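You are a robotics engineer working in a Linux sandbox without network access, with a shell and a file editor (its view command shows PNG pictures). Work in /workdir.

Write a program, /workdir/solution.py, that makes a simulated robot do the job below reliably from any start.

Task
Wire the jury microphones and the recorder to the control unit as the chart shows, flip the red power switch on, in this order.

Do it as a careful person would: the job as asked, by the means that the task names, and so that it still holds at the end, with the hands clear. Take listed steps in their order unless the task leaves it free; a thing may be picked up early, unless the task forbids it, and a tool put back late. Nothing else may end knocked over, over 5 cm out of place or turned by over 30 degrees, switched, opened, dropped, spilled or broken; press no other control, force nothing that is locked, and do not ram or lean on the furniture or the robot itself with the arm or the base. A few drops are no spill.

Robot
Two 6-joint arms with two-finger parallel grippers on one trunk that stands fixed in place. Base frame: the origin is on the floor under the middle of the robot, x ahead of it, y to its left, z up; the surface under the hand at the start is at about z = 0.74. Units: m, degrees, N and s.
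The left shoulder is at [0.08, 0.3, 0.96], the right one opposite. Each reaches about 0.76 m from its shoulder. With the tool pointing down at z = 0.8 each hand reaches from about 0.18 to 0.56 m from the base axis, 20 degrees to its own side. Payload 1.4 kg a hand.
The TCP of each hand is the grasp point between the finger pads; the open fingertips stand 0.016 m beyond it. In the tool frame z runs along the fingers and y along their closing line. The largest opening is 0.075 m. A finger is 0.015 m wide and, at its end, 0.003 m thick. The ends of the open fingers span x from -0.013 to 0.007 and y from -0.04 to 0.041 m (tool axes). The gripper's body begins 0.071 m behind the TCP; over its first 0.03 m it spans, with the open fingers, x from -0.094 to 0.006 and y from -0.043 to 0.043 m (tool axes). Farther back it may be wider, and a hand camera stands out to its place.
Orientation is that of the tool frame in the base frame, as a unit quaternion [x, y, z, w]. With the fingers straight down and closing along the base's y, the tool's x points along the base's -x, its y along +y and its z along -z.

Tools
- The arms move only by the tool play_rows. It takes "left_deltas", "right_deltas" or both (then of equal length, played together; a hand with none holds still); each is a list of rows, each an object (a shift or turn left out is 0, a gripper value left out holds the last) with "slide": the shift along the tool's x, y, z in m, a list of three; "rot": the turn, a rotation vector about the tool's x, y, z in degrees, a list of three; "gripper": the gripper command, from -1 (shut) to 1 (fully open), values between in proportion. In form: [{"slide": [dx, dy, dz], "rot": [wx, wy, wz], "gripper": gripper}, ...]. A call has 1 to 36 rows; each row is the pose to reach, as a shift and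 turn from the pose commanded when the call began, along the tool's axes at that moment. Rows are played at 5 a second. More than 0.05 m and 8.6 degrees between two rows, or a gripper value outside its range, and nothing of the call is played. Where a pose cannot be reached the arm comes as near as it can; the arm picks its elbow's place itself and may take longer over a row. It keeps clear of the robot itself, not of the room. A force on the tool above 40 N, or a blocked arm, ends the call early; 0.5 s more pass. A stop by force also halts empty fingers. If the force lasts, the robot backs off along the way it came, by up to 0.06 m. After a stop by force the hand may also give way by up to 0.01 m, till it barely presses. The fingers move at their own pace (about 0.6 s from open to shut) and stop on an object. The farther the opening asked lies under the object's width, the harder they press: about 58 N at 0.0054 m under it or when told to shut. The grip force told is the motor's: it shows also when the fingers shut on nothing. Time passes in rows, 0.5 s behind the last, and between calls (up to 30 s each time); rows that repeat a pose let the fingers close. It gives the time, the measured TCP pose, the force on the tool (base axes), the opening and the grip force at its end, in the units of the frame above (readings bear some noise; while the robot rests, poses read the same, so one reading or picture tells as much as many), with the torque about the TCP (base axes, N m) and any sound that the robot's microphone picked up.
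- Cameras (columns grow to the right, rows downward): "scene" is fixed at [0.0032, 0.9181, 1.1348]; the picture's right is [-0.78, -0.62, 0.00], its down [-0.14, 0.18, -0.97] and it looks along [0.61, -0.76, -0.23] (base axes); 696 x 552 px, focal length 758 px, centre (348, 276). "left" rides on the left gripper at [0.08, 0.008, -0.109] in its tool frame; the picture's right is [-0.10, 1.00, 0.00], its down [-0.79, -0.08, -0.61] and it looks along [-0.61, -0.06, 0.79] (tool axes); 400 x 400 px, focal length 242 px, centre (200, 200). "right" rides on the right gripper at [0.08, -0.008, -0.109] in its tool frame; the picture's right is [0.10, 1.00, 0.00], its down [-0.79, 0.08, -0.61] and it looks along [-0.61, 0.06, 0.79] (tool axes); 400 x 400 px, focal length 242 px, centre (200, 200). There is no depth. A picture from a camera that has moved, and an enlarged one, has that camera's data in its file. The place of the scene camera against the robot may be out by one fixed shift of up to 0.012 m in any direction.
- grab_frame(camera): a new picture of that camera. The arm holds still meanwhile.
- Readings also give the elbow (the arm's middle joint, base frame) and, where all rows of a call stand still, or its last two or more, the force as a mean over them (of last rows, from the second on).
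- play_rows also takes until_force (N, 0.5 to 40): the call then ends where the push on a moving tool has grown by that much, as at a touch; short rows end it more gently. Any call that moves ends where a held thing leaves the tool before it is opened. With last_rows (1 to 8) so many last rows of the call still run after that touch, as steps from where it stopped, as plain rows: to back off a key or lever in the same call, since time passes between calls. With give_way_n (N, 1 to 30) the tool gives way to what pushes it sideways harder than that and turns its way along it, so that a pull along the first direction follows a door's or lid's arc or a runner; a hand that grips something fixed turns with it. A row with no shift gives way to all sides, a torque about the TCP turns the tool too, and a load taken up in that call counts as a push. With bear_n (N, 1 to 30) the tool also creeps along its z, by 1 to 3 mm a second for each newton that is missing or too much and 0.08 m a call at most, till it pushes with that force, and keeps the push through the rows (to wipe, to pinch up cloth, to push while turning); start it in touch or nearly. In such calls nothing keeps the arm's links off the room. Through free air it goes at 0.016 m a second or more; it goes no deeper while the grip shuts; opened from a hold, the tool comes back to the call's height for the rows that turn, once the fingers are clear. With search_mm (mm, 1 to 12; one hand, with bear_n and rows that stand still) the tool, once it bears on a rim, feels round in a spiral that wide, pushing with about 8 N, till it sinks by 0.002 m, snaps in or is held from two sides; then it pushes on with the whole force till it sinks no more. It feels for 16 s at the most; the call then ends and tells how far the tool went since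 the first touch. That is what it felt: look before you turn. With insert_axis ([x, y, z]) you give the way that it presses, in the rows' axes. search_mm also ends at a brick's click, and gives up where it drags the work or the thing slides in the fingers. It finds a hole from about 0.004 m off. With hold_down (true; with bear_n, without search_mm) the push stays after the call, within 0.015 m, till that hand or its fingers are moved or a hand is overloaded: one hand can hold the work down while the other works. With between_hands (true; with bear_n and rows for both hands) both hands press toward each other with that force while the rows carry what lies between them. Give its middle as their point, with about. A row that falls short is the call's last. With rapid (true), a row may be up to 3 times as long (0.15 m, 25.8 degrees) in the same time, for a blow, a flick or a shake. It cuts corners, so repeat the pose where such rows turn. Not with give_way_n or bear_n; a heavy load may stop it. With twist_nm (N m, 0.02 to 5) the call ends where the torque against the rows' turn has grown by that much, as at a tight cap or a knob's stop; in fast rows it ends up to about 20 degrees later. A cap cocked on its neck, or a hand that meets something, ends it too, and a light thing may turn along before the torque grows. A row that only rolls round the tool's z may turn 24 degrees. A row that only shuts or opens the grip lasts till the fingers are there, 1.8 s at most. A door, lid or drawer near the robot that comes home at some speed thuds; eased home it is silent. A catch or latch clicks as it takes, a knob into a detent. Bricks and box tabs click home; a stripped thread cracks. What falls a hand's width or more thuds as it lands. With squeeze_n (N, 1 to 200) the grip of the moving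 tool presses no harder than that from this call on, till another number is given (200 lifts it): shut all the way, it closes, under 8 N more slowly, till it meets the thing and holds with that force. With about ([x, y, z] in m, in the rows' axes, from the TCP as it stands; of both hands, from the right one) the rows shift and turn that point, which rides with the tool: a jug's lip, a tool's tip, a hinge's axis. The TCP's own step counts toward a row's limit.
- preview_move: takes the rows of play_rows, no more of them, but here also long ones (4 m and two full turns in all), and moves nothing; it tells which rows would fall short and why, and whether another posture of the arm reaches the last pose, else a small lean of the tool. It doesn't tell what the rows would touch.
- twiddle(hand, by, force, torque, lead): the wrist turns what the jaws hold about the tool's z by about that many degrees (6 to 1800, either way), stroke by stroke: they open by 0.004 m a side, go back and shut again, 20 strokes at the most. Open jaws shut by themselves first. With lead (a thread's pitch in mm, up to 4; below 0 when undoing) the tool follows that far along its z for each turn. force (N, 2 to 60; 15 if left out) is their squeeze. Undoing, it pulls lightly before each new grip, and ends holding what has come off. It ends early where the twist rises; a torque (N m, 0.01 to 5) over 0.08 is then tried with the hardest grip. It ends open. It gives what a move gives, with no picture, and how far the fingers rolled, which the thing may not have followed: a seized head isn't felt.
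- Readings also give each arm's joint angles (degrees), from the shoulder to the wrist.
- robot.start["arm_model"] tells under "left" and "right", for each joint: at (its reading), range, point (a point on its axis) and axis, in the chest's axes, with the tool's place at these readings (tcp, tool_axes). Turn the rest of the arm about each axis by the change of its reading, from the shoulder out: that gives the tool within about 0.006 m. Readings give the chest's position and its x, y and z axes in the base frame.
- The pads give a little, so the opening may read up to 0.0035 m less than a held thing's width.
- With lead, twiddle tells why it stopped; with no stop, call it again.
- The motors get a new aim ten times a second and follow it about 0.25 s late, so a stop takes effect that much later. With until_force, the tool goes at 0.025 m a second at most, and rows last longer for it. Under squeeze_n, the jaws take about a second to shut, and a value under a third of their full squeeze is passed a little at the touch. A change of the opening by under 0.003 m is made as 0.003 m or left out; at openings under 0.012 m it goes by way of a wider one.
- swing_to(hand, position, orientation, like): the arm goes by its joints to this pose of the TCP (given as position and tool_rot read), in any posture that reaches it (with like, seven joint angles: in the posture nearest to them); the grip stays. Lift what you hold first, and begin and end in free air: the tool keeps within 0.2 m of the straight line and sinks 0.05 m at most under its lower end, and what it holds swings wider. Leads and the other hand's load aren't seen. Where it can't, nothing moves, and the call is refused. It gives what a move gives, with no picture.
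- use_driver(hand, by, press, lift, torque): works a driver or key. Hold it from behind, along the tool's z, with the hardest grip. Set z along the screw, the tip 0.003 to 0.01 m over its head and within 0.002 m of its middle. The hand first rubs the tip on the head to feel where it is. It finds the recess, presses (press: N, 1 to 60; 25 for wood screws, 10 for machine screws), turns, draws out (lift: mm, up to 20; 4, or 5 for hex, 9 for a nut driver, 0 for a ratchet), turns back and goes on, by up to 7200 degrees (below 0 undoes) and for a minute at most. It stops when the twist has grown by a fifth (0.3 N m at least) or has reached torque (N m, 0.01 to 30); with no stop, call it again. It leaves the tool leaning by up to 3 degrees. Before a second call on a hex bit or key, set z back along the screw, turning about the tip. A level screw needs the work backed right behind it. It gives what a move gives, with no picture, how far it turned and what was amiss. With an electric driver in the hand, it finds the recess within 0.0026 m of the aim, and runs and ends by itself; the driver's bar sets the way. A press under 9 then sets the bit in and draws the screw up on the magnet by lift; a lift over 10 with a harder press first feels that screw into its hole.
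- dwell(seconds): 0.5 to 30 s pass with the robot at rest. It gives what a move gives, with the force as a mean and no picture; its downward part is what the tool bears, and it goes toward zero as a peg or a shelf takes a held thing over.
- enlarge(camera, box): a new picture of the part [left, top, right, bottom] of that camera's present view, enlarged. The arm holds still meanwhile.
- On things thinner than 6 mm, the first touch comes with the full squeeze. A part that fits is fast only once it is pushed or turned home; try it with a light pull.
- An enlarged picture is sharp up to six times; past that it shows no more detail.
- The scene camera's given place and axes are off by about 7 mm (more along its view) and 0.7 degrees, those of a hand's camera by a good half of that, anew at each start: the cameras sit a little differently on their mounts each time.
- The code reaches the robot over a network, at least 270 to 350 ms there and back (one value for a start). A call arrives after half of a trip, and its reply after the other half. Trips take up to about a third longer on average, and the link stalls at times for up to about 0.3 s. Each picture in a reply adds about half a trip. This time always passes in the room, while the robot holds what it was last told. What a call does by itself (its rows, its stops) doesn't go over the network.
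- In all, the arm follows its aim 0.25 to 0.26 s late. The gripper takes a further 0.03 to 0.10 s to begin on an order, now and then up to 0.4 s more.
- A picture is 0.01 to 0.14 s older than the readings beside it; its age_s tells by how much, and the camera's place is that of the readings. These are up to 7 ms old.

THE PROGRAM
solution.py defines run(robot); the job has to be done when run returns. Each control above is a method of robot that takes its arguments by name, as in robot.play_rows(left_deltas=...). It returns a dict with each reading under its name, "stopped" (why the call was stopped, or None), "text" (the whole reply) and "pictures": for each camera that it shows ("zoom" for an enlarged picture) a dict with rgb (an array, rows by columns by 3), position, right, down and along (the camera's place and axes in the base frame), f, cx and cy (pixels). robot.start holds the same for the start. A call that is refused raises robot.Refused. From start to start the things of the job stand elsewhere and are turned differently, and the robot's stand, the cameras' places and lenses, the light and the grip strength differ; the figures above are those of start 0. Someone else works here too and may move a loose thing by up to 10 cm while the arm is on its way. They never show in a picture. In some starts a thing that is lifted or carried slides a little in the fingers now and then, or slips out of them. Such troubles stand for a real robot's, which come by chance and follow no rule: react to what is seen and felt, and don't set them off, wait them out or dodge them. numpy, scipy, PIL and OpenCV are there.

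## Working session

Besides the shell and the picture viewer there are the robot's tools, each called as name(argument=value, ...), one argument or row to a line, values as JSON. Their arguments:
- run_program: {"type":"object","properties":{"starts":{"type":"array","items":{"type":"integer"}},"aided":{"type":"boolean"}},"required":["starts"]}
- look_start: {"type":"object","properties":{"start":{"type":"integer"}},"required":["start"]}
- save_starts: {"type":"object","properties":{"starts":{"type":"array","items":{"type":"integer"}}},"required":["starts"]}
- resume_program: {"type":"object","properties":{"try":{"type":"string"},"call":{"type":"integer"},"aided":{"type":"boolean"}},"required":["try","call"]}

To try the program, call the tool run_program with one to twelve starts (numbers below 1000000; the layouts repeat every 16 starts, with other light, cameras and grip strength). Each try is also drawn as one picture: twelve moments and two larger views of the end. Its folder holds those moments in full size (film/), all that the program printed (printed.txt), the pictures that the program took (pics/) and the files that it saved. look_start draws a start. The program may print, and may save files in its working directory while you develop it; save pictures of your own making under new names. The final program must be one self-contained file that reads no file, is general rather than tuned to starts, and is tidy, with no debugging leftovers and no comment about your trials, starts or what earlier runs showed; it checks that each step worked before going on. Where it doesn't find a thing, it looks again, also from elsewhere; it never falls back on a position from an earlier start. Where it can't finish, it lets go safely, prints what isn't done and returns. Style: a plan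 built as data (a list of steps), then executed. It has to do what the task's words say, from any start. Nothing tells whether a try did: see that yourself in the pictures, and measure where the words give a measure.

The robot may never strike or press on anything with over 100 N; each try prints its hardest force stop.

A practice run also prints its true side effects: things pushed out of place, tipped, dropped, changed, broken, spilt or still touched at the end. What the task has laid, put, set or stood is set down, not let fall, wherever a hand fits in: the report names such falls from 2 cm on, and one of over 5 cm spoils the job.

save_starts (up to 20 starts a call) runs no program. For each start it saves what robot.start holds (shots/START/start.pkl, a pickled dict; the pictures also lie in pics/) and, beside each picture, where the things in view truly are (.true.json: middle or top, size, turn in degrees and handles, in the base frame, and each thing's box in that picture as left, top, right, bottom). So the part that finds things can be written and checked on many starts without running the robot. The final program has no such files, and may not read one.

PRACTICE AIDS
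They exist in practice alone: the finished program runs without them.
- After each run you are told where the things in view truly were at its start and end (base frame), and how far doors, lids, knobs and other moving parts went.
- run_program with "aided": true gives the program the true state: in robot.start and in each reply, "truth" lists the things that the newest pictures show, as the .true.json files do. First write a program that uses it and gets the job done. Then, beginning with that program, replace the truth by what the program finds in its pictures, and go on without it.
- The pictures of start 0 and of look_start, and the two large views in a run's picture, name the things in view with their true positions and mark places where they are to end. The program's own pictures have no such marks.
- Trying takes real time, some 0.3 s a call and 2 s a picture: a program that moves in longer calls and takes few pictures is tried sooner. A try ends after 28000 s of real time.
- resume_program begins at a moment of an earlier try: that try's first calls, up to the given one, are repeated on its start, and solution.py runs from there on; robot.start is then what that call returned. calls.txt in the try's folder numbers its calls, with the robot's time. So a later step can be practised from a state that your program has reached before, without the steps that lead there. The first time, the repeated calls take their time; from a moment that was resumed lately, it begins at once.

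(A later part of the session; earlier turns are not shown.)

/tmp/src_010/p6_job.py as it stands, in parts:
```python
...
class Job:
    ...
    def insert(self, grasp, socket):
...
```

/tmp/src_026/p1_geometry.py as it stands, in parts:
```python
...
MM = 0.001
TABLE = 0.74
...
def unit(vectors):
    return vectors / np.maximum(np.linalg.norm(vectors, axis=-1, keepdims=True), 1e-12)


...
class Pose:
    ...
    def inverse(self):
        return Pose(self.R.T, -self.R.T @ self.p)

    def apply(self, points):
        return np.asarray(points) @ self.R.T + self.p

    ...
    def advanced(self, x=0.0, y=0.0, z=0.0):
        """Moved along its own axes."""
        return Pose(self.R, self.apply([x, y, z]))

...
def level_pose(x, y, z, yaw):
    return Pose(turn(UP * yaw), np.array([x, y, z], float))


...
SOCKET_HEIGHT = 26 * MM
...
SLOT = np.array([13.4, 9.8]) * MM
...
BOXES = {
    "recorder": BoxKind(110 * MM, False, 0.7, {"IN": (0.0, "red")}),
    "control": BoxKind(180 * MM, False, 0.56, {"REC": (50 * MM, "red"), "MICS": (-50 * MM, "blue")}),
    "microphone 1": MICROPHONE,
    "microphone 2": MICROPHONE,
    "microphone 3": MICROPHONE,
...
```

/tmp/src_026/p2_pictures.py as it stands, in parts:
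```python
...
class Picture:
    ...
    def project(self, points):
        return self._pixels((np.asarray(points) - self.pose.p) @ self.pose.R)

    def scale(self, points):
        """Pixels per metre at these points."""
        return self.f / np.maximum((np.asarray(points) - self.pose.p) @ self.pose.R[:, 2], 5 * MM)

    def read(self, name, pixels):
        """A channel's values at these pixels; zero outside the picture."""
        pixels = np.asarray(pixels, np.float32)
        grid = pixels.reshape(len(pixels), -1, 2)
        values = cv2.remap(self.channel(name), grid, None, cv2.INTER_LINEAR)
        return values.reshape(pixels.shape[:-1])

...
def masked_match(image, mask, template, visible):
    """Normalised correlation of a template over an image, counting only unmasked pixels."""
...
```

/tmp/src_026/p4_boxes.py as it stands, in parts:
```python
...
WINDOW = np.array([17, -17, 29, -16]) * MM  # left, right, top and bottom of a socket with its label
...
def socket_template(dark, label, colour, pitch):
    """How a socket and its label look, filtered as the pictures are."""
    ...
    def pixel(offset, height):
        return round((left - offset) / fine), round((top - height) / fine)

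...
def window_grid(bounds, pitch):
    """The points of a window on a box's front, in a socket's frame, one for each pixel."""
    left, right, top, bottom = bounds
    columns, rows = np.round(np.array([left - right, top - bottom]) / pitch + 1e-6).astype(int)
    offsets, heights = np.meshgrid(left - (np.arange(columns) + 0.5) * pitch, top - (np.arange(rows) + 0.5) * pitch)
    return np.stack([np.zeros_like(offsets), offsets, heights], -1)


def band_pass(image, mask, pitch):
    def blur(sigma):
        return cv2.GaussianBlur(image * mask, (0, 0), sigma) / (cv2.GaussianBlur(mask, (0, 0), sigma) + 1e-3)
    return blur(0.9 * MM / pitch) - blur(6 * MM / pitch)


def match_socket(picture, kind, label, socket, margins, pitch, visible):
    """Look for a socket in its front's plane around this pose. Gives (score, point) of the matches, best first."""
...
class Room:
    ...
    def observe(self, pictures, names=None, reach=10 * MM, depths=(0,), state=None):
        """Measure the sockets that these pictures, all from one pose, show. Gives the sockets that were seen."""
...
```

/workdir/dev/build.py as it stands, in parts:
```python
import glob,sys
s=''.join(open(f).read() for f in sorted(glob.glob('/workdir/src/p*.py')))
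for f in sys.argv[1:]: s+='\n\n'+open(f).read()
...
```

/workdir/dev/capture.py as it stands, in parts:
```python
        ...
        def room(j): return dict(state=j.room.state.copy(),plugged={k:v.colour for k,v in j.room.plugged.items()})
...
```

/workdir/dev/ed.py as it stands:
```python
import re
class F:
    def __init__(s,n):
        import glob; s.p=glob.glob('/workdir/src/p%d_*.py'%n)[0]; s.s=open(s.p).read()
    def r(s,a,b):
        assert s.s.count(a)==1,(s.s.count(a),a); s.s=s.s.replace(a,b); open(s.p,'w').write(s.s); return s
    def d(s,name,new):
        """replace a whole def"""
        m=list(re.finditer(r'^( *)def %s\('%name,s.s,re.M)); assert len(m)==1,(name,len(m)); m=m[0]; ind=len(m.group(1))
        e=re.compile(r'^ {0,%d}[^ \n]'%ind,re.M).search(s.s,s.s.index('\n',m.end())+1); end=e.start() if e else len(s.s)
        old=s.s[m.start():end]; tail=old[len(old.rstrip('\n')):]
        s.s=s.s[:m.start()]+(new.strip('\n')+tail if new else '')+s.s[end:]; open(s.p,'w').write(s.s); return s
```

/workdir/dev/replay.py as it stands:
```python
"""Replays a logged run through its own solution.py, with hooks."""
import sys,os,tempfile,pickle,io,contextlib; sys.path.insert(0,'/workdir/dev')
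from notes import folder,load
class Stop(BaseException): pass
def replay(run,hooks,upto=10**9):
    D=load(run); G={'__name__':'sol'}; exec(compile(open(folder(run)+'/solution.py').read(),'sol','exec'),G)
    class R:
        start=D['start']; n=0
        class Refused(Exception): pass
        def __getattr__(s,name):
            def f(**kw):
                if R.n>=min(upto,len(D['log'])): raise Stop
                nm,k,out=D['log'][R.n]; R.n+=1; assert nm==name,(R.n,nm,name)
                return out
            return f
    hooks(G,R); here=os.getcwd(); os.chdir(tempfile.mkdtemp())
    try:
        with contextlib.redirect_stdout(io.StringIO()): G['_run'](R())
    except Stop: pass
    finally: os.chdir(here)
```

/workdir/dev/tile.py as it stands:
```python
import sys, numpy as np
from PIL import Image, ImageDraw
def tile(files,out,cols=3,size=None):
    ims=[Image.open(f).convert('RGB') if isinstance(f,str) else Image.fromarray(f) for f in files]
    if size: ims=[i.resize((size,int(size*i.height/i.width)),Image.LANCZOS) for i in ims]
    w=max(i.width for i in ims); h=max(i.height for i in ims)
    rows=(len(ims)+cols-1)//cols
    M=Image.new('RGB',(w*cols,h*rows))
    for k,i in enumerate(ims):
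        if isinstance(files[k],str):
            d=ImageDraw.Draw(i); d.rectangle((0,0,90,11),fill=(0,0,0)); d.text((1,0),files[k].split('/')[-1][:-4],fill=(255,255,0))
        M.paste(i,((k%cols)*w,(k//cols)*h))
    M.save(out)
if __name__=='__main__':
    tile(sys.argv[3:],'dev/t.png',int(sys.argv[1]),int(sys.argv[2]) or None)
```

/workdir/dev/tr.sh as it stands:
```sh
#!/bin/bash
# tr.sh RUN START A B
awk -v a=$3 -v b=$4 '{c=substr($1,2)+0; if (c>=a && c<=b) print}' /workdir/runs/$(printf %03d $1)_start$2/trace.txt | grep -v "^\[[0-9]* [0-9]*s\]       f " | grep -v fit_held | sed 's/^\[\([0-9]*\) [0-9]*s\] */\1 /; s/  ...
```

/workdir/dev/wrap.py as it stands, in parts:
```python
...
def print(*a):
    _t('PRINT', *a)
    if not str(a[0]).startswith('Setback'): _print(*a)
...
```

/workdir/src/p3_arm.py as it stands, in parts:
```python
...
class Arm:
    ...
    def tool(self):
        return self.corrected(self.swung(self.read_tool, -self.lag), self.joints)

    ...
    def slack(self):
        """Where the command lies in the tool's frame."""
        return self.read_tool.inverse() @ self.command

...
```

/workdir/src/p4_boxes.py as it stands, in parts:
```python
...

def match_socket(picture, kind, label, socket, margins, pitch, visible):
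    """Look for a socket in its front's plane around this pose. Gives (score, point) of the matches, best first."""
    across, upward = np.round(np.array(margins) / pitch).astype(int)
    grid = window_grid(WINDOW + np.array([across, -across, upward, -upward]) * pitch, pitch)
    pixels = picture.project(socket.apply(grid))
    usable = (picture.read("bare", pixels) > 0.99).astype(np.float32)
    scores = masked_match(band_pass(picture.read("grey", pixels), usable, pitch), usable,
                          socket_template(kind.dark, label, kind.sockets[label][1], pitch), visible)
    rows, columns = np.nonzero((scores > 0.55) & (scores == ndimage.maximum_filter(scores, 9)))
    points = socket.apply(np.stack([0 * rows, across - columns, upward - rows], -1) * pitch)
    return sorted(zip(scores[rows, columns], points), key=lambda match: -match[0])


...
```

View /workdir/dev/t.png

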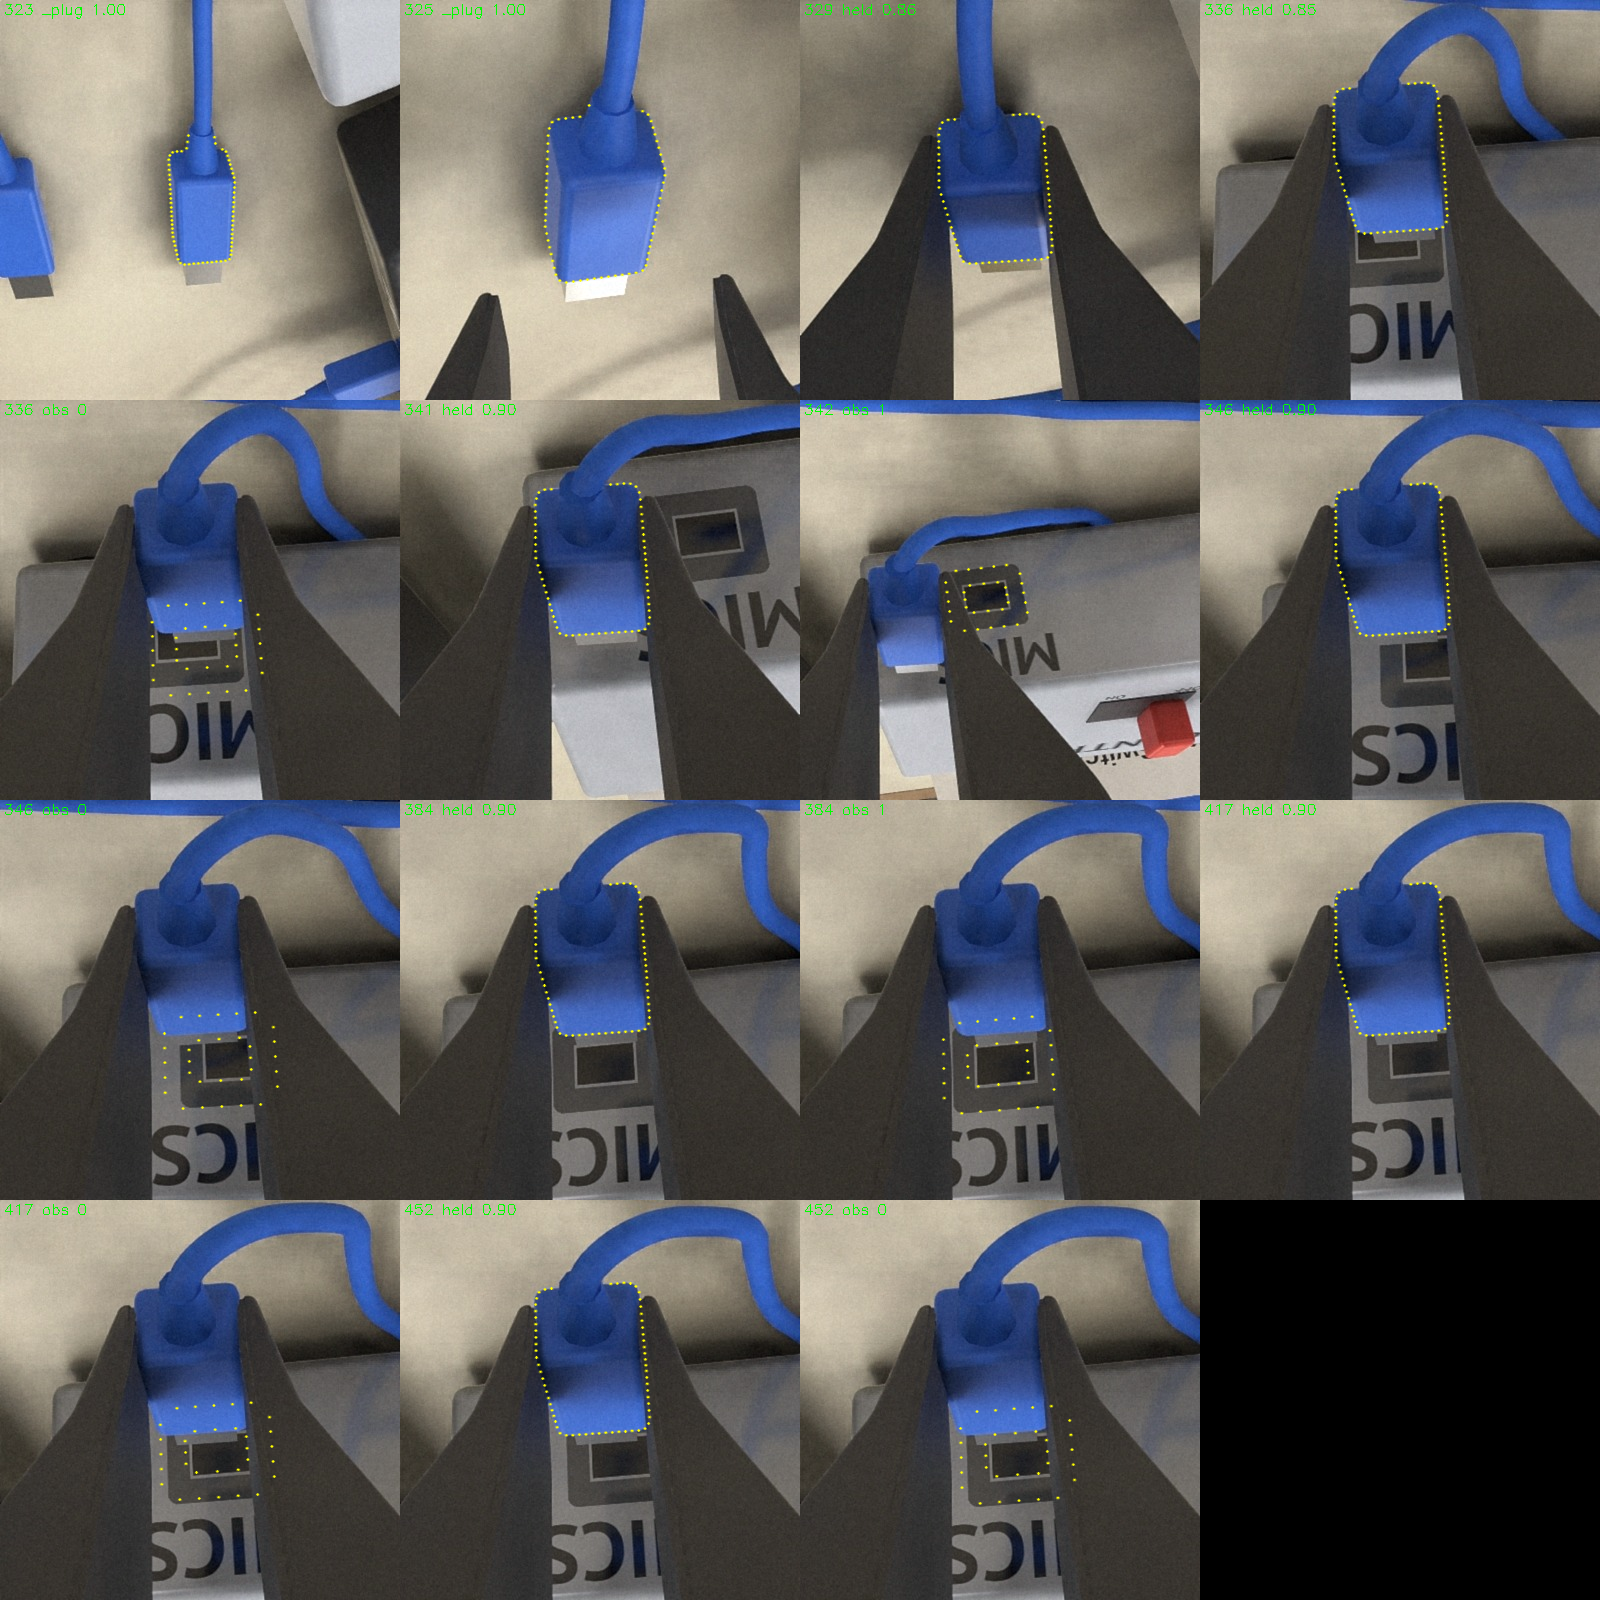

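```bash
cd /workdir && cat dev/obsset.py; nproc; free -g | head -2; dev/tr.sh 26 37 60 135 150; awk '{c=substr($1,2)+0; if (c>=66 && c<=86) print}' runs/026_start37/trace.txt | sed 's/^\[\([0-9]*\) [0-9]*s\] */\1 /; s/  */ /g' | cut -c1-150 | grep " f "
```

```text
"""Collects the observe() calls made by sight_socket in a logged run."""
from replay import *
import numpy as np, sys
def collect(run):
    f='/workdir/dev/obs_%s.pkl'%run.replace(':','_')
    if os.path.exists(f): return pickle.load(open(f,'rb'))
    S=[]
    def hooks(G,R):
        Room=G['Room']; ob=Room.observe
        def a(room,pics,names=None,**k):
            fr=sys._getframe(1)
            if fr.f_code.co_name!='sight_socket': return ob(room,pics,names,**k)
            p=pics[0]; g=fr.f_locals['grasp']
            d=dict(call=R.n,socket=fr.f_locals['socket'],k=k,state=room.state.copy(),cov=room.covariance.copy(),plugged={k:v.colour for k,v in room.plugged.items()},
                   rgb=p.rgb.astype(np.uint8),f=p.f,centre=p.centre,gap=p.gap,side=p.arm.side,mount=(p.arm.mount.R,p.arm.mount.p),pose=(p.pose.R,p.pose.p),joints=p.joints,read=(p.read_tool.R,p.read_tool.p),held=(g.held.R,g.held.p),colour=g.kind.colour)
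            o=ob(room,pics,names,**k); d['seen']=d['socket'] in o; d['after']=(p.tool@g.held).inverse().apply(room.socket(*d['socket']).p); S.append(d); return o
        Room.observe=a
    replay(run,hooks); pickle.dump(S,open(f,'wb')); return S
_J={}
def rebuild(G,run,d):
    if run not in _J:
        class Rb: start=load(run)['start']
        _J[run]=G['Job'](Rb)
    job=_J[run]; r=job.room; r.state=d['state'].copy(); r.covariance=d['cov'].copy(); r.known=set(G['BOXES']); r.plugged={k:G['PLUGS'][v] for k,v in d['plugged'].items()}
    for side,a in job.arms.items(): a.errors=r.state[r.index[side]]
    P=G['Pose']; p=object.__new__(G['Picture']); p.rgb=d['rgb'].astype(np.float32); p.f=d['f']; p.centre=d['centre']; p.gap=d['gap']; p.arm=job.arms[d['side']]; p.arm.mount=P(*d['mount']); p.pose=P(*d['pose']); p._channels={}; p.joints=d['joints']; p.read_tool=P(*d['read'])
    return job,p,P(*d['held']),G['PLUGS'][d['colour']]
if __name__=='__main__':
    for a in sys.argv[1:]: S=collect(a); print(a,len(S),sum(d['seen'] for d in S))
2
               total        used        free      shared  buff/cache   available
Mem:               3           0           3           0           0           3
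60 held 0.69 [397.2 277.5 767.7] [-0.4 -0. -4.5] d [-0.1 -0.2 0.2] [-0.1 -0.2 -0.1] gap 12.5
60 observe ['rrIN'] {'rr': [466.0, 275.6, -3.8, -0.7, -0.0]}
60 mouth [-1.1 -1.1 -1.4]
62 held 0.69 [416.5 276.5 765.4] [-0.2 -0.6 -4.3] d [ 0.1 -0. 0.1] [ 0.2 -0.2 -0.1] gap 12.5
62 observe ['rrIN'] {'rr': [464.2, 275.5, -3.9, -0.7, -0.2]}
62 mouth [-2. 0.5 0.3]
82 !! ['stopped in row 3 (left hand): the held thing left the tool; the commanded pose is now the measured one']
82 PUSHED red left f 10.8 NOCLICK [37. -7.5 10.3] [-0.5 -7. -0.2]
86 stuck False
88 PRINT Setback while trying to join recorder IN to control REC: the plug has slipped out
88 let_go []
93 observe ['clMICS', 'clREC', 'rrIN'] 
96 observe ['clMICS', 'clREC', 'm1IN', 'm1OUT', 'rrIN'] 
103 pairs [['351,18/-105 0.96', '483,270/-2 0.95']]
103 plug_in [('recorder', 'IN')]
103 PRINT Setback while trying to join recorder IN to control REC: that plug is in a socket already
103 let_go []
107 observe ['clMICS', 'clREC', 'm1IN', 'm1OUT'] 
107 press_again [('recorder', 'IN')]
109 view_plugged 0.99 [481.7 267.6 764.5] [ 1.8 1.5 -0.6] d [-0.9 0.7 0.3] [2.1 1.5 0.5] gap 50.0
111 measure_plug 0.98 [484.3 270.1 764.5] [23.2 -0.9 -0.7] d [2.6 2.6 0.3] [23.2 -0.9 -0.1] gap 26.0
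115 held 0.90 [483.5 270.4 764.4] [-0.9 -0.6 -0.4] d [-1.1 -0.2 0.3] [-0.8 -0.3 -0.1] gap 12.6
124 !! ['heard: snap']
124 PUSHED red left f 12.0 click [ 9.6 -0.9 3.7] [ 0.2 -2.1 0.1]
135 pairs [['351,18/-104 0.97', '476,269/-0 1.00']]
135 plug_in [('control', 'REC')]
135 grasp left [ 354. 30. 759. 30. -104. 0.] gap 28 plug yaw -104 
66 f 0.0 feed 1 [-34.8 0.4 -0.5] [0.2 0.2 0.1] [1.9, -0.2, -0.8]
67 f 0.0 feed 1 [-30.4 0.3 0.3] [ 0.2 -0. 0. ] [-2.9, 1.1, 1.7]
68 f 0.0 feed 1 [-26.9 0.3 -0.1] [0.1 0.5 0.1] [-3.2, 0.0, 1.4]
69 f 0.1 feed 1 [-27.1 0.1 -1.5] [0.1 0.8 0. ] [-3.5, -0.2, 0.9]
70 f 0.9 feed 1 [-26.7 0.2 -1.2] [-0. 0.8 -0. ] [-3.9, -0.9, 0.9]
71 f 1.7 feed 1 [-26.4 0.1 -1.3] [-0.1 0.8 0.1] [-2.6, 1.1, 0.0]
72 f 2.4 feed 1 [-26.1 0.1 -1.3] [0.2 0.7 0. ] [-3.0, 1.7, 1.3]
73 f 3.1 feed 5 [-15.3 1.4 3.2] [ 0.4 -1.7 0.4] [-4.0, -0.5, -0.1]
74 f 1.8 press 1 [-15. 1.4 -0.6] [ 0.4 -0.1 0.5] [-7.0, 0.1, 2.3]
75 f 3.3 press 1 [-13.8 0.9 0. ] [ 0.3 -0.4 0.3] [-3.1, -1.0, 0.4]
76 f 4.8 press 1 [-7.9 1.1 2.7] [ 0.3 -1.4 0.5] [-2.5, 1.3, -0.5]
77 f 4.8 press 1 [-6.9 0.7 1. ] [ 0.6 -0.6 0.6] [-11.2, 2.7, 2.7]
78 f 6.3 press 1 [-6.1 0.5 0.9] [ 0.5 -0.5 0.6] [-6.8, 0.2, 3.7]
79 f 7.8 press 1 [-5.6 0.4 1. ] [ 0.2 -0.5 0.6] [-12.6, -0.2, 3.2]
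80 f 9.3 press 1 [-2. 0.4 3. ] [ 0.3 -1.6 0.6] [-9.0, 1.0, 2.2]
81 f 10.8 press 3 [22.7 -4.1 14. ] [-0.5 -6.6 0.1] [-5.4, 1.3, -1.9]
82 f 10.8 press 3 [37. -7.5 10.3] [-0.5 -7. -0.2] [-0.5, 0.3, -0.6]
82 PUSHED red left f 10.8 NOCLICK [37. -7.5 10.3] [-0.5 -7. -0.2]
```

```bash
cd /workdir && export OMP_NUM_THREADS=1 OPENBLAS_NUM_THREADS=1 && python - <<'E'
import sys; sys.path.insert(0,'dev')
from ed import F
f=F(4)
f.r('''with its label
''','''with its label
COARSE, FINE = 1.2 * MM, 0.5 * MM  # the sizes of a template's pixels
''')
f.r('''def match_socket(picture, kind, label, socket, margins, pitch, visible):''','''def match_socket(picture, template, socket, margins, pitch, visible):''')
f.r('''    scores = masked_match(band_pass(picture.read("grey", pixels), usable, pitch), usable,
                          socket_template(kind.dark, label, kind.sockets[label][1], pitch), visible)
''','''    scores = masked_match(band_pass(picture.read("grey", pixels), usable, pitch), usable, template, visible)
''')
f.r('''        found += match_socket(picture, kind, label, level_pose(x, y, TABLE + SOCKET_HEIGHT, yaw),
                              (0.062, 0.05), 1.2 * MM, 0.45)
''','''        found += match_socket(picture, socket_template(kind, label, COARSE), level_pose(x, y, TABLE + SOCKET_HEIGHT, yaw),
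                              (0.062, 0.05), COARSE, 0.45)
''')
f.r("def socket_template(dark, label, colour, pitch):","def socket_template(kind, label, pitch):")
f.r("(70, 125, 65, 190, 170) if dark else","(70, 125, 65, 190, 170) if kind.dark else")
f.r('''        if colour == "blue":
            cv2.rectangle(image, pixel(*SLOT''','''        if kind.sockets[label][1] == "blue":
            cv2.rectangle(image, pixel(*SLOT''')
f.r('''        self.plugged = {}
''','''        self.plugged = {}
        self.looks = {(name, label): (0.0, socket_template(kind, label, FINE))
                      for name, kind in BOXES.items() for label in kind.sockets}
''')
f.r('''                    picture, BOXES[name], label, socket.advanced(depth), (reach, min(reach, 16 * MM)), 0.5 * MM, 0.28)]''',
'''                    picture, self.looks[name, label][1], socket.advanced(depth), (reach, min(reach, 16 * MM)), FINE, 0.28)]''')
f.r('''        seen = set()
        if sockets:''','''        seen, clear = set(), []
        if sockets:''')
f.r("for (_, name, label), score, mark, misfit in zip(","for (picture, name, label), score, mark, misfit in zip(")
f.r('''                    seen.add((name, label))
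''','''                    seen.add((name, label))
                if len(normals) >= 18:
                    clear.append((picture, (name, label)))
''')
f.r('''                self.state, self.covariance = state[:size], covariance
                return seen
''','''                self.state, self.covariance = state[:size], covariance
                for picture, socket in clear:
                    self._learn_look(picture, socket)
                return seen
''')
f.r('''    def _edge_marks(self''','''    def _learn_look(self, picture, socket):
        """Take a socket's template from this picture, if it shows all of it and in more detail than before."""
        pose = self.socket(*socket)
        pixels = picture.project(pose.apply(window_grid(WINDOW, FINE)))
        detail = picture.scale(pose.p) * unit(pose.p - picture.pose.p) @ pose.R[:, 0]
        whole = picture.read("free", pixels).min() > 0.99 and picture.read("bare", pixels).mean() > 0.8
        if whole and detail > self.looks[socket][0]:
            grey = picture.read("grey", pixels)
            self.looks[socket] = detail, band_pass(grey, np.ones_like(grey), FINE)

    def _edge_marks(self''')
E
cat > dev/shadow.py <<'E'
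"""Replays a run; every observe() is also done by the present source on a copy."""
from replay import *
import numpy as np, sys, copy, glob
np.set_printoptions(suppress=True,precision=1,linewidth=200)
N={'__name__':'new'}; exec(compile(''.join(open(f).read() for f in sorted(glob.glob('/workdir/src/p*.py'))),'SRC','exec'),N)
OUT=[]; KEEP={}
def hooks(G,R):
    Room=G['Room']; ob=Room.observe; sh={}
    ms=N['match_socket']; last=[]
    def m(*a,**k): o=ms(*a,**k); last.append(o[0][0] if o else 0); return o
    N['match_socket']=m
    def a(room,pics,names=None,**k):
        fr=sys._getframe(1)
        r=sh.get('r') or sh.setdefault('r',N['Room'](room.arms)); KEEP['r']=r
        r.state,r.covariance,r.known,r.plugged=room.state.copy(),room.covariance.copy(),set(room.known),dict(room.plugged)
        p=pics[0]; pose,err=p.pose,p.arm.errors.copy(); del last[:]
        o2=r.observe(pics,names,**k); tool2=p.tool; p.pose,p.arm.errors=pose,err
        o=ob(room,pics,names,**k)
        if fr.f_code.co_name=='sight_socket':
            g,s=fr.f_locals['grasp'],fr.f_locals['socket']
            a1=(p.tool@g.held).inverse().apply(room.socket(*s).p)*1e3; a2=(tool2@g.held).inverse().apply(r.socket(*s).p)*1e3
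            OUT.append('%d %s%s%s old %d new %d score %.2f det %.1f %s d %s'%(R.n,s[0][0],s[0][-1],s[1],s in o,s in o2,max(last+[0]),r.looks[s][0]/1e3,a2,a2-a1))
        elif o!=o2: OUT.append('%d differ -%s +%s'%(R.n,o-o2,o2-o))
        return o
    Room.observe=a
replay(sys.argv[1],hooks); print('\n'.join(OUT))
import cv2
cv2.imwrite('/workdir/dev/m%s.png'%sys.argv[2],cv2.resize(np.hstack([np.clip(128+2*v[1],0,255) for v in KEEP['r'].looks.values()]).astype(np.uint8),None,fx=2,fy=2))
E
cd dev; (python shadow.py 26:83 0 > /tmp/a.txt 2>&1 &  python shadow.py 26:38 1 > /tmp/b.txt 2>&1; wait); cat /tmp/a.txt /tmp/b.txt; python -c "
import cv2,numpy as np; cv2.imwrite('t.png',np.vstack([cv2.imread('m0.png'),cv2.imread('m1.png')]))"
```

```text
53 rrIN old 1 new 1 score 0.98 det 1.5 [68.4 -0.1 -1.9] d [0. 0. 0.]
55 rrIN old 1 new 1 score 0.94 det 1.5 [47.   0.2 -2.2] d [0. 0. 0.]
98 clREC old 1 new 1 score 0.96 det 1.6 [69.   1.  -5.5] d [0. 0. 0.]
100 clREC old 1 new 1 score 0.91 det 1.6 [47.8 -1.5 -3.1] d [-0.1  0.   0. ]
148 m3IN old 1 new 1 score 0.95 det 1.5 [55.3  1.1 -2.7] d [0. 0. 0.]
150 m3IN old 1 new 1 score 0.96 det 1.5 [32.2  0.4 -1.3] d [-0.  0.  0.]
196 m2OUT old 1 new 1 score 0.96 det 1.6 [52.7 -2.4 -4.2] d [-0.1 -0.   0. ]
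198 m2OUT old 1 new 1 score 0.94 det 1.6 [30.3 -0.4  0.5] d [-0. -0.  0.]
245 m2IN old 1 new 1 score 0.96 det 1.5 [53.  -3.5 -2.9] d [0. 0. 0.]
247 m2IN old 1 new 1 score 0.95 det 1.5 [29.5 -1.7 -1.5] d [-0.1 -0.   0. ]
288 m1OUT old 1 new 1 score 0.97 det 1.6 [52.7 -0.3 -1. ] d [0. 0. 0.]
290 m1OUT old 1 new 1 score 0.96 det 1.6 [29.7 -0.1 -0.1] d [-0. -0.  0.]
336 clMICS old 0 new 1 score 0.82 det 1.5 [32.7 -5.7 -6.8] d [-2.4 -4.2 -1.1]
342 clMICS old 1 new 1 score 0.90 det 1.5 [ 22.   22.  -25.9] d [ 0.1  0.  -0.1]
346 clMICS old 0 new 1 score 0.94 det 1.5 [32.4  4.4 -2.3] d [ 0.3  3.3 -0.2]
384 clMICS old 1 new 1 score 0.89 det 1.5 [36.1 -2.3 -3.1] d [ 0.9  1.7 -0.4]
417 clMICS old 0 new 1 score 0.90 det 1.5 [32.9  1.5 -3.7] d [ 2.7  1.  -0.2]
452 clMICS old 0 new 1 score 0.91 det 1.5 [33.6  1.4 -3.4] d [ 3.1  0.8 -0.5]
487 clMICS old 0 new 1 score 0.89 det 1.5 [31.9  1.5 -4. ] d [ 2.5  0.7 -0.3]
585 m1IN old 0 new 0 score 0.94 det 1.5 [ 41.7 -15.9  -9.4] d [0. 0. 0.]
590 m1IN old 1 new 1 score 0.97 det 1.5 [ 53.2 -40.2 -20. ] d [-0.  0.  0.]
594 m1IN old 0 new 0 score 0.91 det 1.5 [29.4 -6.3 -5.8] d [0. 0. 0.]
737 clMICS old 0 new 1 score 0.88 det 1.5 [42.1  6.1 -2.5] d [-3.8  3.4  3.7]
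742 clMICS old 0 new 1 score 0.91 det 1.5 [49.9 -5.  -2.2] d [-0.6  6.7  2.5]
776 clMICS old 1 new 1 score 0.89 det 1.5 [50.4  5.7  2.1] d [-0.  0.  0.]
778 clMICS old 1 new 1 score 0.88 det 1.5 [35.1  3.2  2.7] d [-1.4  1.8  0.4]
808 clMICS old 0 new 0 score 0.92 det 1.5 [32.7  4.1 -2.2] d [0. 0. 0.]
836 clMICS old 0 new 0 score 0.91 det 1.5 [33.6  3.9 -2.3] d [0. 0. 0.]
865 clMICS old 0 new 1 score 0.91 det 1.5 [33.7  5.7 -1.7] d [0.1 1.1 1.2]
56 rrIN old 1 new 1 score 0.98 det 1.5 [68.1  4.9 -1.3] d [ 0. -0. -0.]
58 rrIN old 1 new 1 score 0.95 det 1.5 [47.5  2.3 -0.3] d [ 0. -0. -0.]
106 clREC old 1 new 1 score 0.93 det 1.6 [70.5  1.5 -1.4] d [0. 0. 0.]
108 clREC old 1 new 1 score 0.87 det 1.6 [48.1  0.2  0.2] d [-0.1  0.   0. ]
158 m3IN old 1 new 1 score 0.96 det 1.6 [54.7  3.9 -0.3] d [-0.  0. -0.]
160 m3IN old 1 new 1 score 0.92 det 1.6 [32.5 -1.8 -1.7] d [ 0.1  0.  -0. ]
208 m2OUT old 1 new 1 score 0.93 det 1.6 [54.5 -2.2 -0.9] d [-0.1 -0.   0. ]
210 m2OUT old 1 new 1 score 0.95 det 1.6 [30.8 -1.4 -1.1] d [0. 0. 0.]
264 m2IN old 1 new 1 score 0.93 det 1.6 [56.5 -1.6 -2.7] d [-0.2 -0.   0.1]
266 m2IN old 1 new 1 score 0.93 det 1.6 [30.4 -0.8 -1.1] d [0. 0. 0.]
307 m1OUT old 1 new 1 score 0.97 det 1.6 [55.4 -3.5  1.6] d [-0. -0.  0.]
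309 m1OUT old 1 new 1 score 0.95 det 1.6 [31.1 -1.2 -0.2] d [-0. -0.  0.]
364 m1IN old 1 new 1 score 0.96 det 1.6 [54.3 -6.6  0.4] d [ 0.  0. -0.]
366 m1IN old 1 new 1 score 0.95 det 1.6 [30.8 -2.5  0.7] d [ 0.  0. -0.]
413 clMICS old 1 new 1 score 0.82 det 1.5 [49.9 -3.3 -5.3] d [-0.  0.  0.]
415 clMICS old 0 new 1 score 0.81 det 1.5 [33.   0.3 -2.3] d [-0.3 -1.  -0.2]
```

View /workdir/dev/t.png

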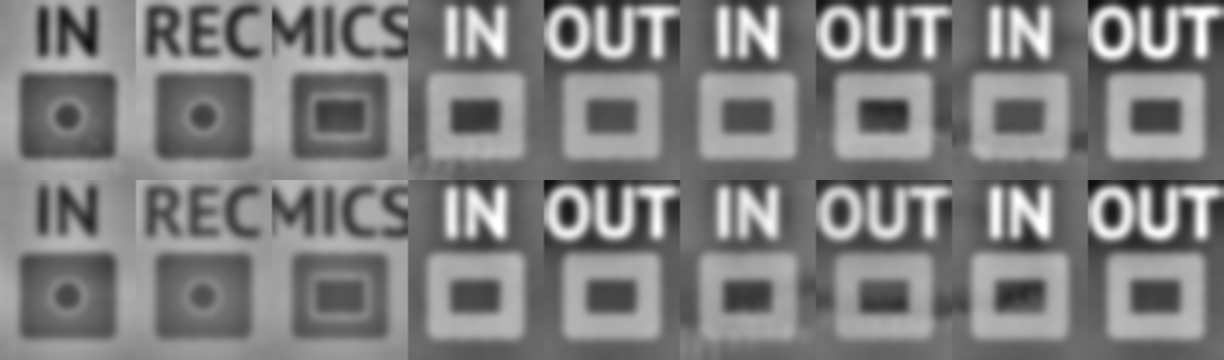

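```bash
cd /workdir/dev && export OMP_NUM_THREADS=1 OPENBLAS_NUM_THREADS=1 && python - <<'E'
s=open('shadow.py').read()
s=s.replace("    def a(room","""    so=N['Room']._solve; info=[None]
    def sv(self,*a): o=so(self,*a); info[0]='surprise %.0f edges %s/%d'%(o[3],(np.abs(o[2][0])<2.5).sum(),len(o[2][0])); return o
    N['Room']._solve=sv
    def a(room""")
s=s.replace("a2,a2-a1))","a2,a2-a1)+' '+str(info[0])+' strain %.1f'%np.degrees(np.linalg.norm(N['turn_vector'](g.arm.slack.R))))")
open('shadow.py','w').write(s)
E
(python shadow.py 26:83 0 > /tmp/a.txt 2>&1 & python notes.py 26:83 4 400 obs 585 594 737 778 808 836 865 ; wait); tail -18 /tmp/a.txt; cd ..;  dev/tr.sh 26 83 517 770 150 | grep -v "observe\|mouth\|measure_plug\|let_go"
```

```text
290 m1OUT old 1 new 1 score 0.96 det 1.6 [29.7 -0.1 -0.1] d [-0. -0.  0.] surprise 2 edges 11/11 strain 0.7
336 clMICS old 0 new 1 score 0.82 det 1.5 [32.7 -5.7 -6.8] d [-2.4 -4.2 -1.1] surprise 9 edges 9/9 strain 1.2
342 clMICS old 1 new 1 score 0.90 det 1.5 [ 22.   22.  -25.9] d [ 0.1  0.  -0.1] surprise 1 edges 21/21 strain 4.3
346 clMICS old 0 new 1 score 0.94 det 1.5 [32.4  4.4 -2.3] d [ 0.3  3.3 -0.2] surprise 3 edges 8/8 strain 0.8
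384 clMICS old 1 new 1 score 0.89 det 1.5 [36.1 -2.3 -3.1] d [ 0.9  1.7 -0.4] surprise 5 edges 11/11 strain 1.3
417 clMICS old 0 new 1 score 0.90 det 1.5 [32.9  1.5 -3.7] d [ 2.7  1.  -0.2] surprise 1 edges 9/9 strain 1.2
452 clMICS old 0 new 1 score 0.91 det 1.5 [33.6  1.4 -3.4] d [ 3.1  0.8 -0.5] surprise 1 edges 10/10 strain 1.5
487 clMICS old 0 new 1 score 0.89 det 1.5 [31.9  1.5 -4. ] d [ 2.5  0.7 -0.3] surprise 1 edges 9/9 strain 1.7
585 m1IN old 0 new 0 score 0.94 det 1.5 [ 41.7 -15.9  -9.4] d [0. 0. 0.] surprise 0 edges 5/5 strain 4.9
590 m1IN old 1 new 1 score 0.97 det 1.5 [ 53.2 -40.2 -20. ] d [-0.  0.  0.] surprise 1 edges 30/30 strain 0.4
594 m1IN old 0 new 0 score 0.91 det 1.5 [29.4 -6.3 -5.8] d [0. 0. 0.] surprise 0 edges 3/3 strain 4.2
737 clMICS old 0 new 1 score 0.88 det 1.5 [42.1  6.1 -2.5] d [-3.8  3.4  3.7] surprise 5 edges 17/17 strain 2.0
742 clMICS old 0 new 1 score 0.91 det 1.5 [49.9 -5.  -2.2] d [-0.6  6.7  2.5] surprise 2 edges 9/9 strain 5.2
776 clMICS old 1 new 1 score 0.89 det 1.5 [50.4  5.7  2.1] d [-0.  0.  0.] surprise 4 edges 16/16 strain 0.7
778 clMICS old 1 new 1 score 0.88 det 1.5 [35.1  3.2  2.7] d [-1.4  1.8  0.4] surprise 4 edges 10/10 strain 1.0
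808 clMICS old 0 new 0 score 0.92 det 1.5 [32.7  4.1 -2.2] d [0. 0. 0.] surprise 0 edges 5/5 strain 1.0
836 clMICS old 0 new 0 score 0.91 det 1.5 [33.6  3.9 -2.3] d [0. 0. 0.] surprise 1 edges 5/5 strain 0.6
865 clMICS old 0 new 1 score 0.91 det 1.5 [33.7  5.7 -1.7] d [0.1 1.1 1.2] surprise 1 edges 6/6 strain 0.5
517 PRINT Setback while trying to join control MICS to microphone 1 IN: the plug doesn't go in
536 pairs [['450,-54/-112 1.00', '500,9/-2 0.98']]
536 plug_in [('microphone 1', 'IN')]
536 grasp left [ 454. -43. 759. 30. -112. 0.] gap 31 plug yaw -112 
538 grasp left [ 450. -45. 759. 30. -112. 0.] gap 31 plug yaw -112 
544 held 0.91 [439.5 -69.6 748.3] [ -0. -2.6 -111.8] d [-1.2 -0. 1.1] [ 0.2 -2.6 0. ] gap 16.1
544 set_down [('microphone 1', 'IN')]
544 lay [511.1 -29.5 747. ] [0. 0. 0.]
567 pairs [['495,-37/-38 1.00', '500,9/0 0.91']]
567 plug_in [('microphone 1', 'IN')]
567 grasp right [486. -30. 759. 30. -38. 0.] gap 31 plug yaw -38 
570 grasp right [484. -35. 761. 30. -39. 9.] gap 31 plug yaw -39 
576 held 0.96 [506.7 -46.5 751.5] [ 9.7 -1.6 -39.3] d [ 0.2 -0. 2.1] [ 0.6 -1.5 -0. ] gap 16.2
576 line_up [('microphone 1', 'IN')]
578 strain 2.8 [468.9 -48.5 797.8] [177.8 29.3 152.5]
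579 strain 3.7 [470.4 -57.4 798.5] [177. 30. 158.9]
580 strain 4.4 [471.6 -65.2 800. ] [176.2 30.3 165.6]
581 strain 4.8 [472. -75.7 800.8] [176.1 31. 172.3]
582 strain 5.3 [472.3 -85.6 802.6] [175.8 31.6 179. ]
583 strain 5.2 [471.4 -85.9 795.3] [175.9 31.5 179.1]
584 strain 4.9 [470.7 -86.6 785.3] [176.2 31.3 179.4]
585 held 0.87 [499.7 -85.3 774. ] [ 3.6 -3.1 1.2] d [ 0.5 -0. -0.2] [-0.1 -0.2 -0. ] gap 16.1
586 strain 2.7 [465.1 -77.4 800.6] [ 178.1 30. -179.6]
589 held 0.95 [486.6 -58.7 786.9] [-0.2 -0.5 2.2] d [ 0.2 0. -0.1] [-0.3 -0.1 0. ] gap 16.1
591 strain 2.9 [465.5 -80.7 786.4] [ 177.8 30.3 -179.8]
592 strain 4.2 [468.9 -86.3 782.8] [176.6 30.9 179.3]
594 held 0.91 [511.6 -91.3 771.4] [ 1.8 -1.4 1.3] d [-0.3 0. 0.1] [ 0.2 0.1 -0. ] gap 16.1
617 !! ['heard: snap']
617 PUSHED blue right f 15.7 click [9.9 0.2 3. ] [ 0.9 -1.1 -0.2]
628 pairs [['520,-5/22 0.86', '530,-98/2 1.00']]
628 plug_in [('control', 'MICS')]
628 grasp right [512. -16. 764. 30. 22. 23.] gap 31 plug yaw 22 
631 grasp right [509. -16. 769. 30. 22. 28.] gap 31 plug yaw 22 RUN -40 66
633 propped 0.85 [529.6 7. 753.2] [26.8 -0.9 21.5]
638 held 1.00 [530.8 11.4 754.1] [28.2 -1.5 19.8] d [ 0.4 -0.3 -1.1] [-0.4 -5.1 -0. ] gap 15.8
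639 strain 4.0 [478.4 -10.4 775.9] [ 146.5 26.7 -173.4]
639 PRINT Setback while trying to join control MICS to microphone 1 IN: the lead has slipped out of the fingers
655 pairs [['518,-12/-2 0.85 ANCHOR 564,86', '530,-98/2 1.00']]
655 plug_in [('control', 'MICS')]
655 grasp right [506. -19. 764. 30. -2. 24.] gap 31 plug yaw -2 
657 grasp right [502. -21. 769. 30. -2. 34.] gap 31 plug yaw -2 RUN -34 59
665 PRINT Setback while trying to join control MICS to microphone 1 IN: the fingers closed to 3.1 mm
676 pairs [['518,-5/5 0.89 ANCHOR 564,85', '530,-98/2 1.00']]
676 plug_in [('control', 'MICS')]
676 grasp right [507. -12. 764. 30. 5. 20.] gap 31 plug yaw 5 
678 grasp right [504. -9. 767. 30. 7. 16.] gap 31 plug yaw 7 RUN -33 58
685 held 0.85 [529.6 -3.4 752. ] [13.9 1.7 6.4] d [-0.6 0.1 1.7] [-1.5 -1.4 0.1] gap 16.0
686 strain 2.9 [471. -10.3 769.6] [160.5 27.8 176.7]
687 strain 4.8 [465.3 -7.4 773.4] [159.1 29.2 175.9]
688 strain 6.2 [458.8 -6.7 778. ] [158.1 30.3 175.1]
689 PRINT Setback while trying to join control MICS to microphone 1 IN: the cable is caught
702 pairs [['508,-10/6 0.91', '530,-98/2 1.00']]
702 plug_in [('control', 'MICS')]
702 tug []
705 grips [11.3 7.7 4.9 4.6 5.4 5.5 10.7 17.8 21.1 17.5 13.6 8.9 4.3 3. 3.2 3.4]
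705 pull [484. 19. 757. 8. 51. 0.] [-49. 57. 0.]
710 PRINT Setback while trying to join control MICS to microphone 1 IN: the fingers missed the cable
721 pairs [['506,-12/0 0.89', '530,-98/2 1.00']]
721 plug_in [('control', 'MICS')]
721 grasp right [494. -18. 763. 30. 0. 19.] gap 31 plug yaw 0 
723 grasp right [491. -13. 764. 30. -1. 9.] gap 31 plug yaw -1 RUN -21 46
725 propped 0.86 [517.3 -7.5 751.3] [17.4 -0.9 -0.7]
730 held 1.00 [519.7 -7.9 753.6] [ 8.9 -6.7 -2.2] d [-2.1 -0. 1.3] [-0.3 -7.5 0. ] gap 15.8
731 strain 3.6 [469.4 -2. 772.5] [166.6 31.3 171.3]
732 strain 5.6 [463.7 1.5 777.1] [165. 32.6 170. ]
732 line_up [('control', 'MICS')]
733 strain 2.7 [474.4 7.2 800.5] [178. 24.6 174.3]
734 strain 3.0 [474.6 9.4 800.2] [178.9 24.8 178. ]
737 held 0.81 [501. 8.9 769.9] [-0.2 -3.8 -1.1] d [-0.1 0. 1. ] [-0.4 -2.2 0. ] gap 15.7
739 strain 3.8 [469.8 23.6 797.9] [-177. 21. 179.5]
740 strain 5.4 [469.1 26.5 796.8] [-175.2 20.6 -179.6]
741 strain 5.2 [469. 26.5 796.8] [-175.2 20.6 -179.6]
742 held 0.68 [498.4 24.5 777.6] [-4.9 8.3 -2. ] d [ 1.1 0. -4.9] [0.5 8.7 0.1] gap 15.7
743 strain 2.6 [469.1 14.9 800. ] [178.7 30.8 176.2]
744 strain 3.7 [470.4 10.2 802. ] [176.9 31.2 175.6]
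745 strain 4.9 [473.7 3.4 804.5] [175.8 31.9 175.3]
746 strain 6.1 [475.5 -3. 806.9] [174.4 32.6 175. ]
747 PRINT Setback while trying to join control MICS to microphone 1 IN: the cable is caught
763 pairs [['460,27/-22 1.00', '530,-98/2 1.00']]
763 plug_in [('control', 'MICS')]
763 grasp right [447. 23. 764. 30. -12. 21.] gap 34 plug yaw -22 
765 grasp right [447. 29. 765. 30. -22. 23.] gap 31 plug yaw -22 
```

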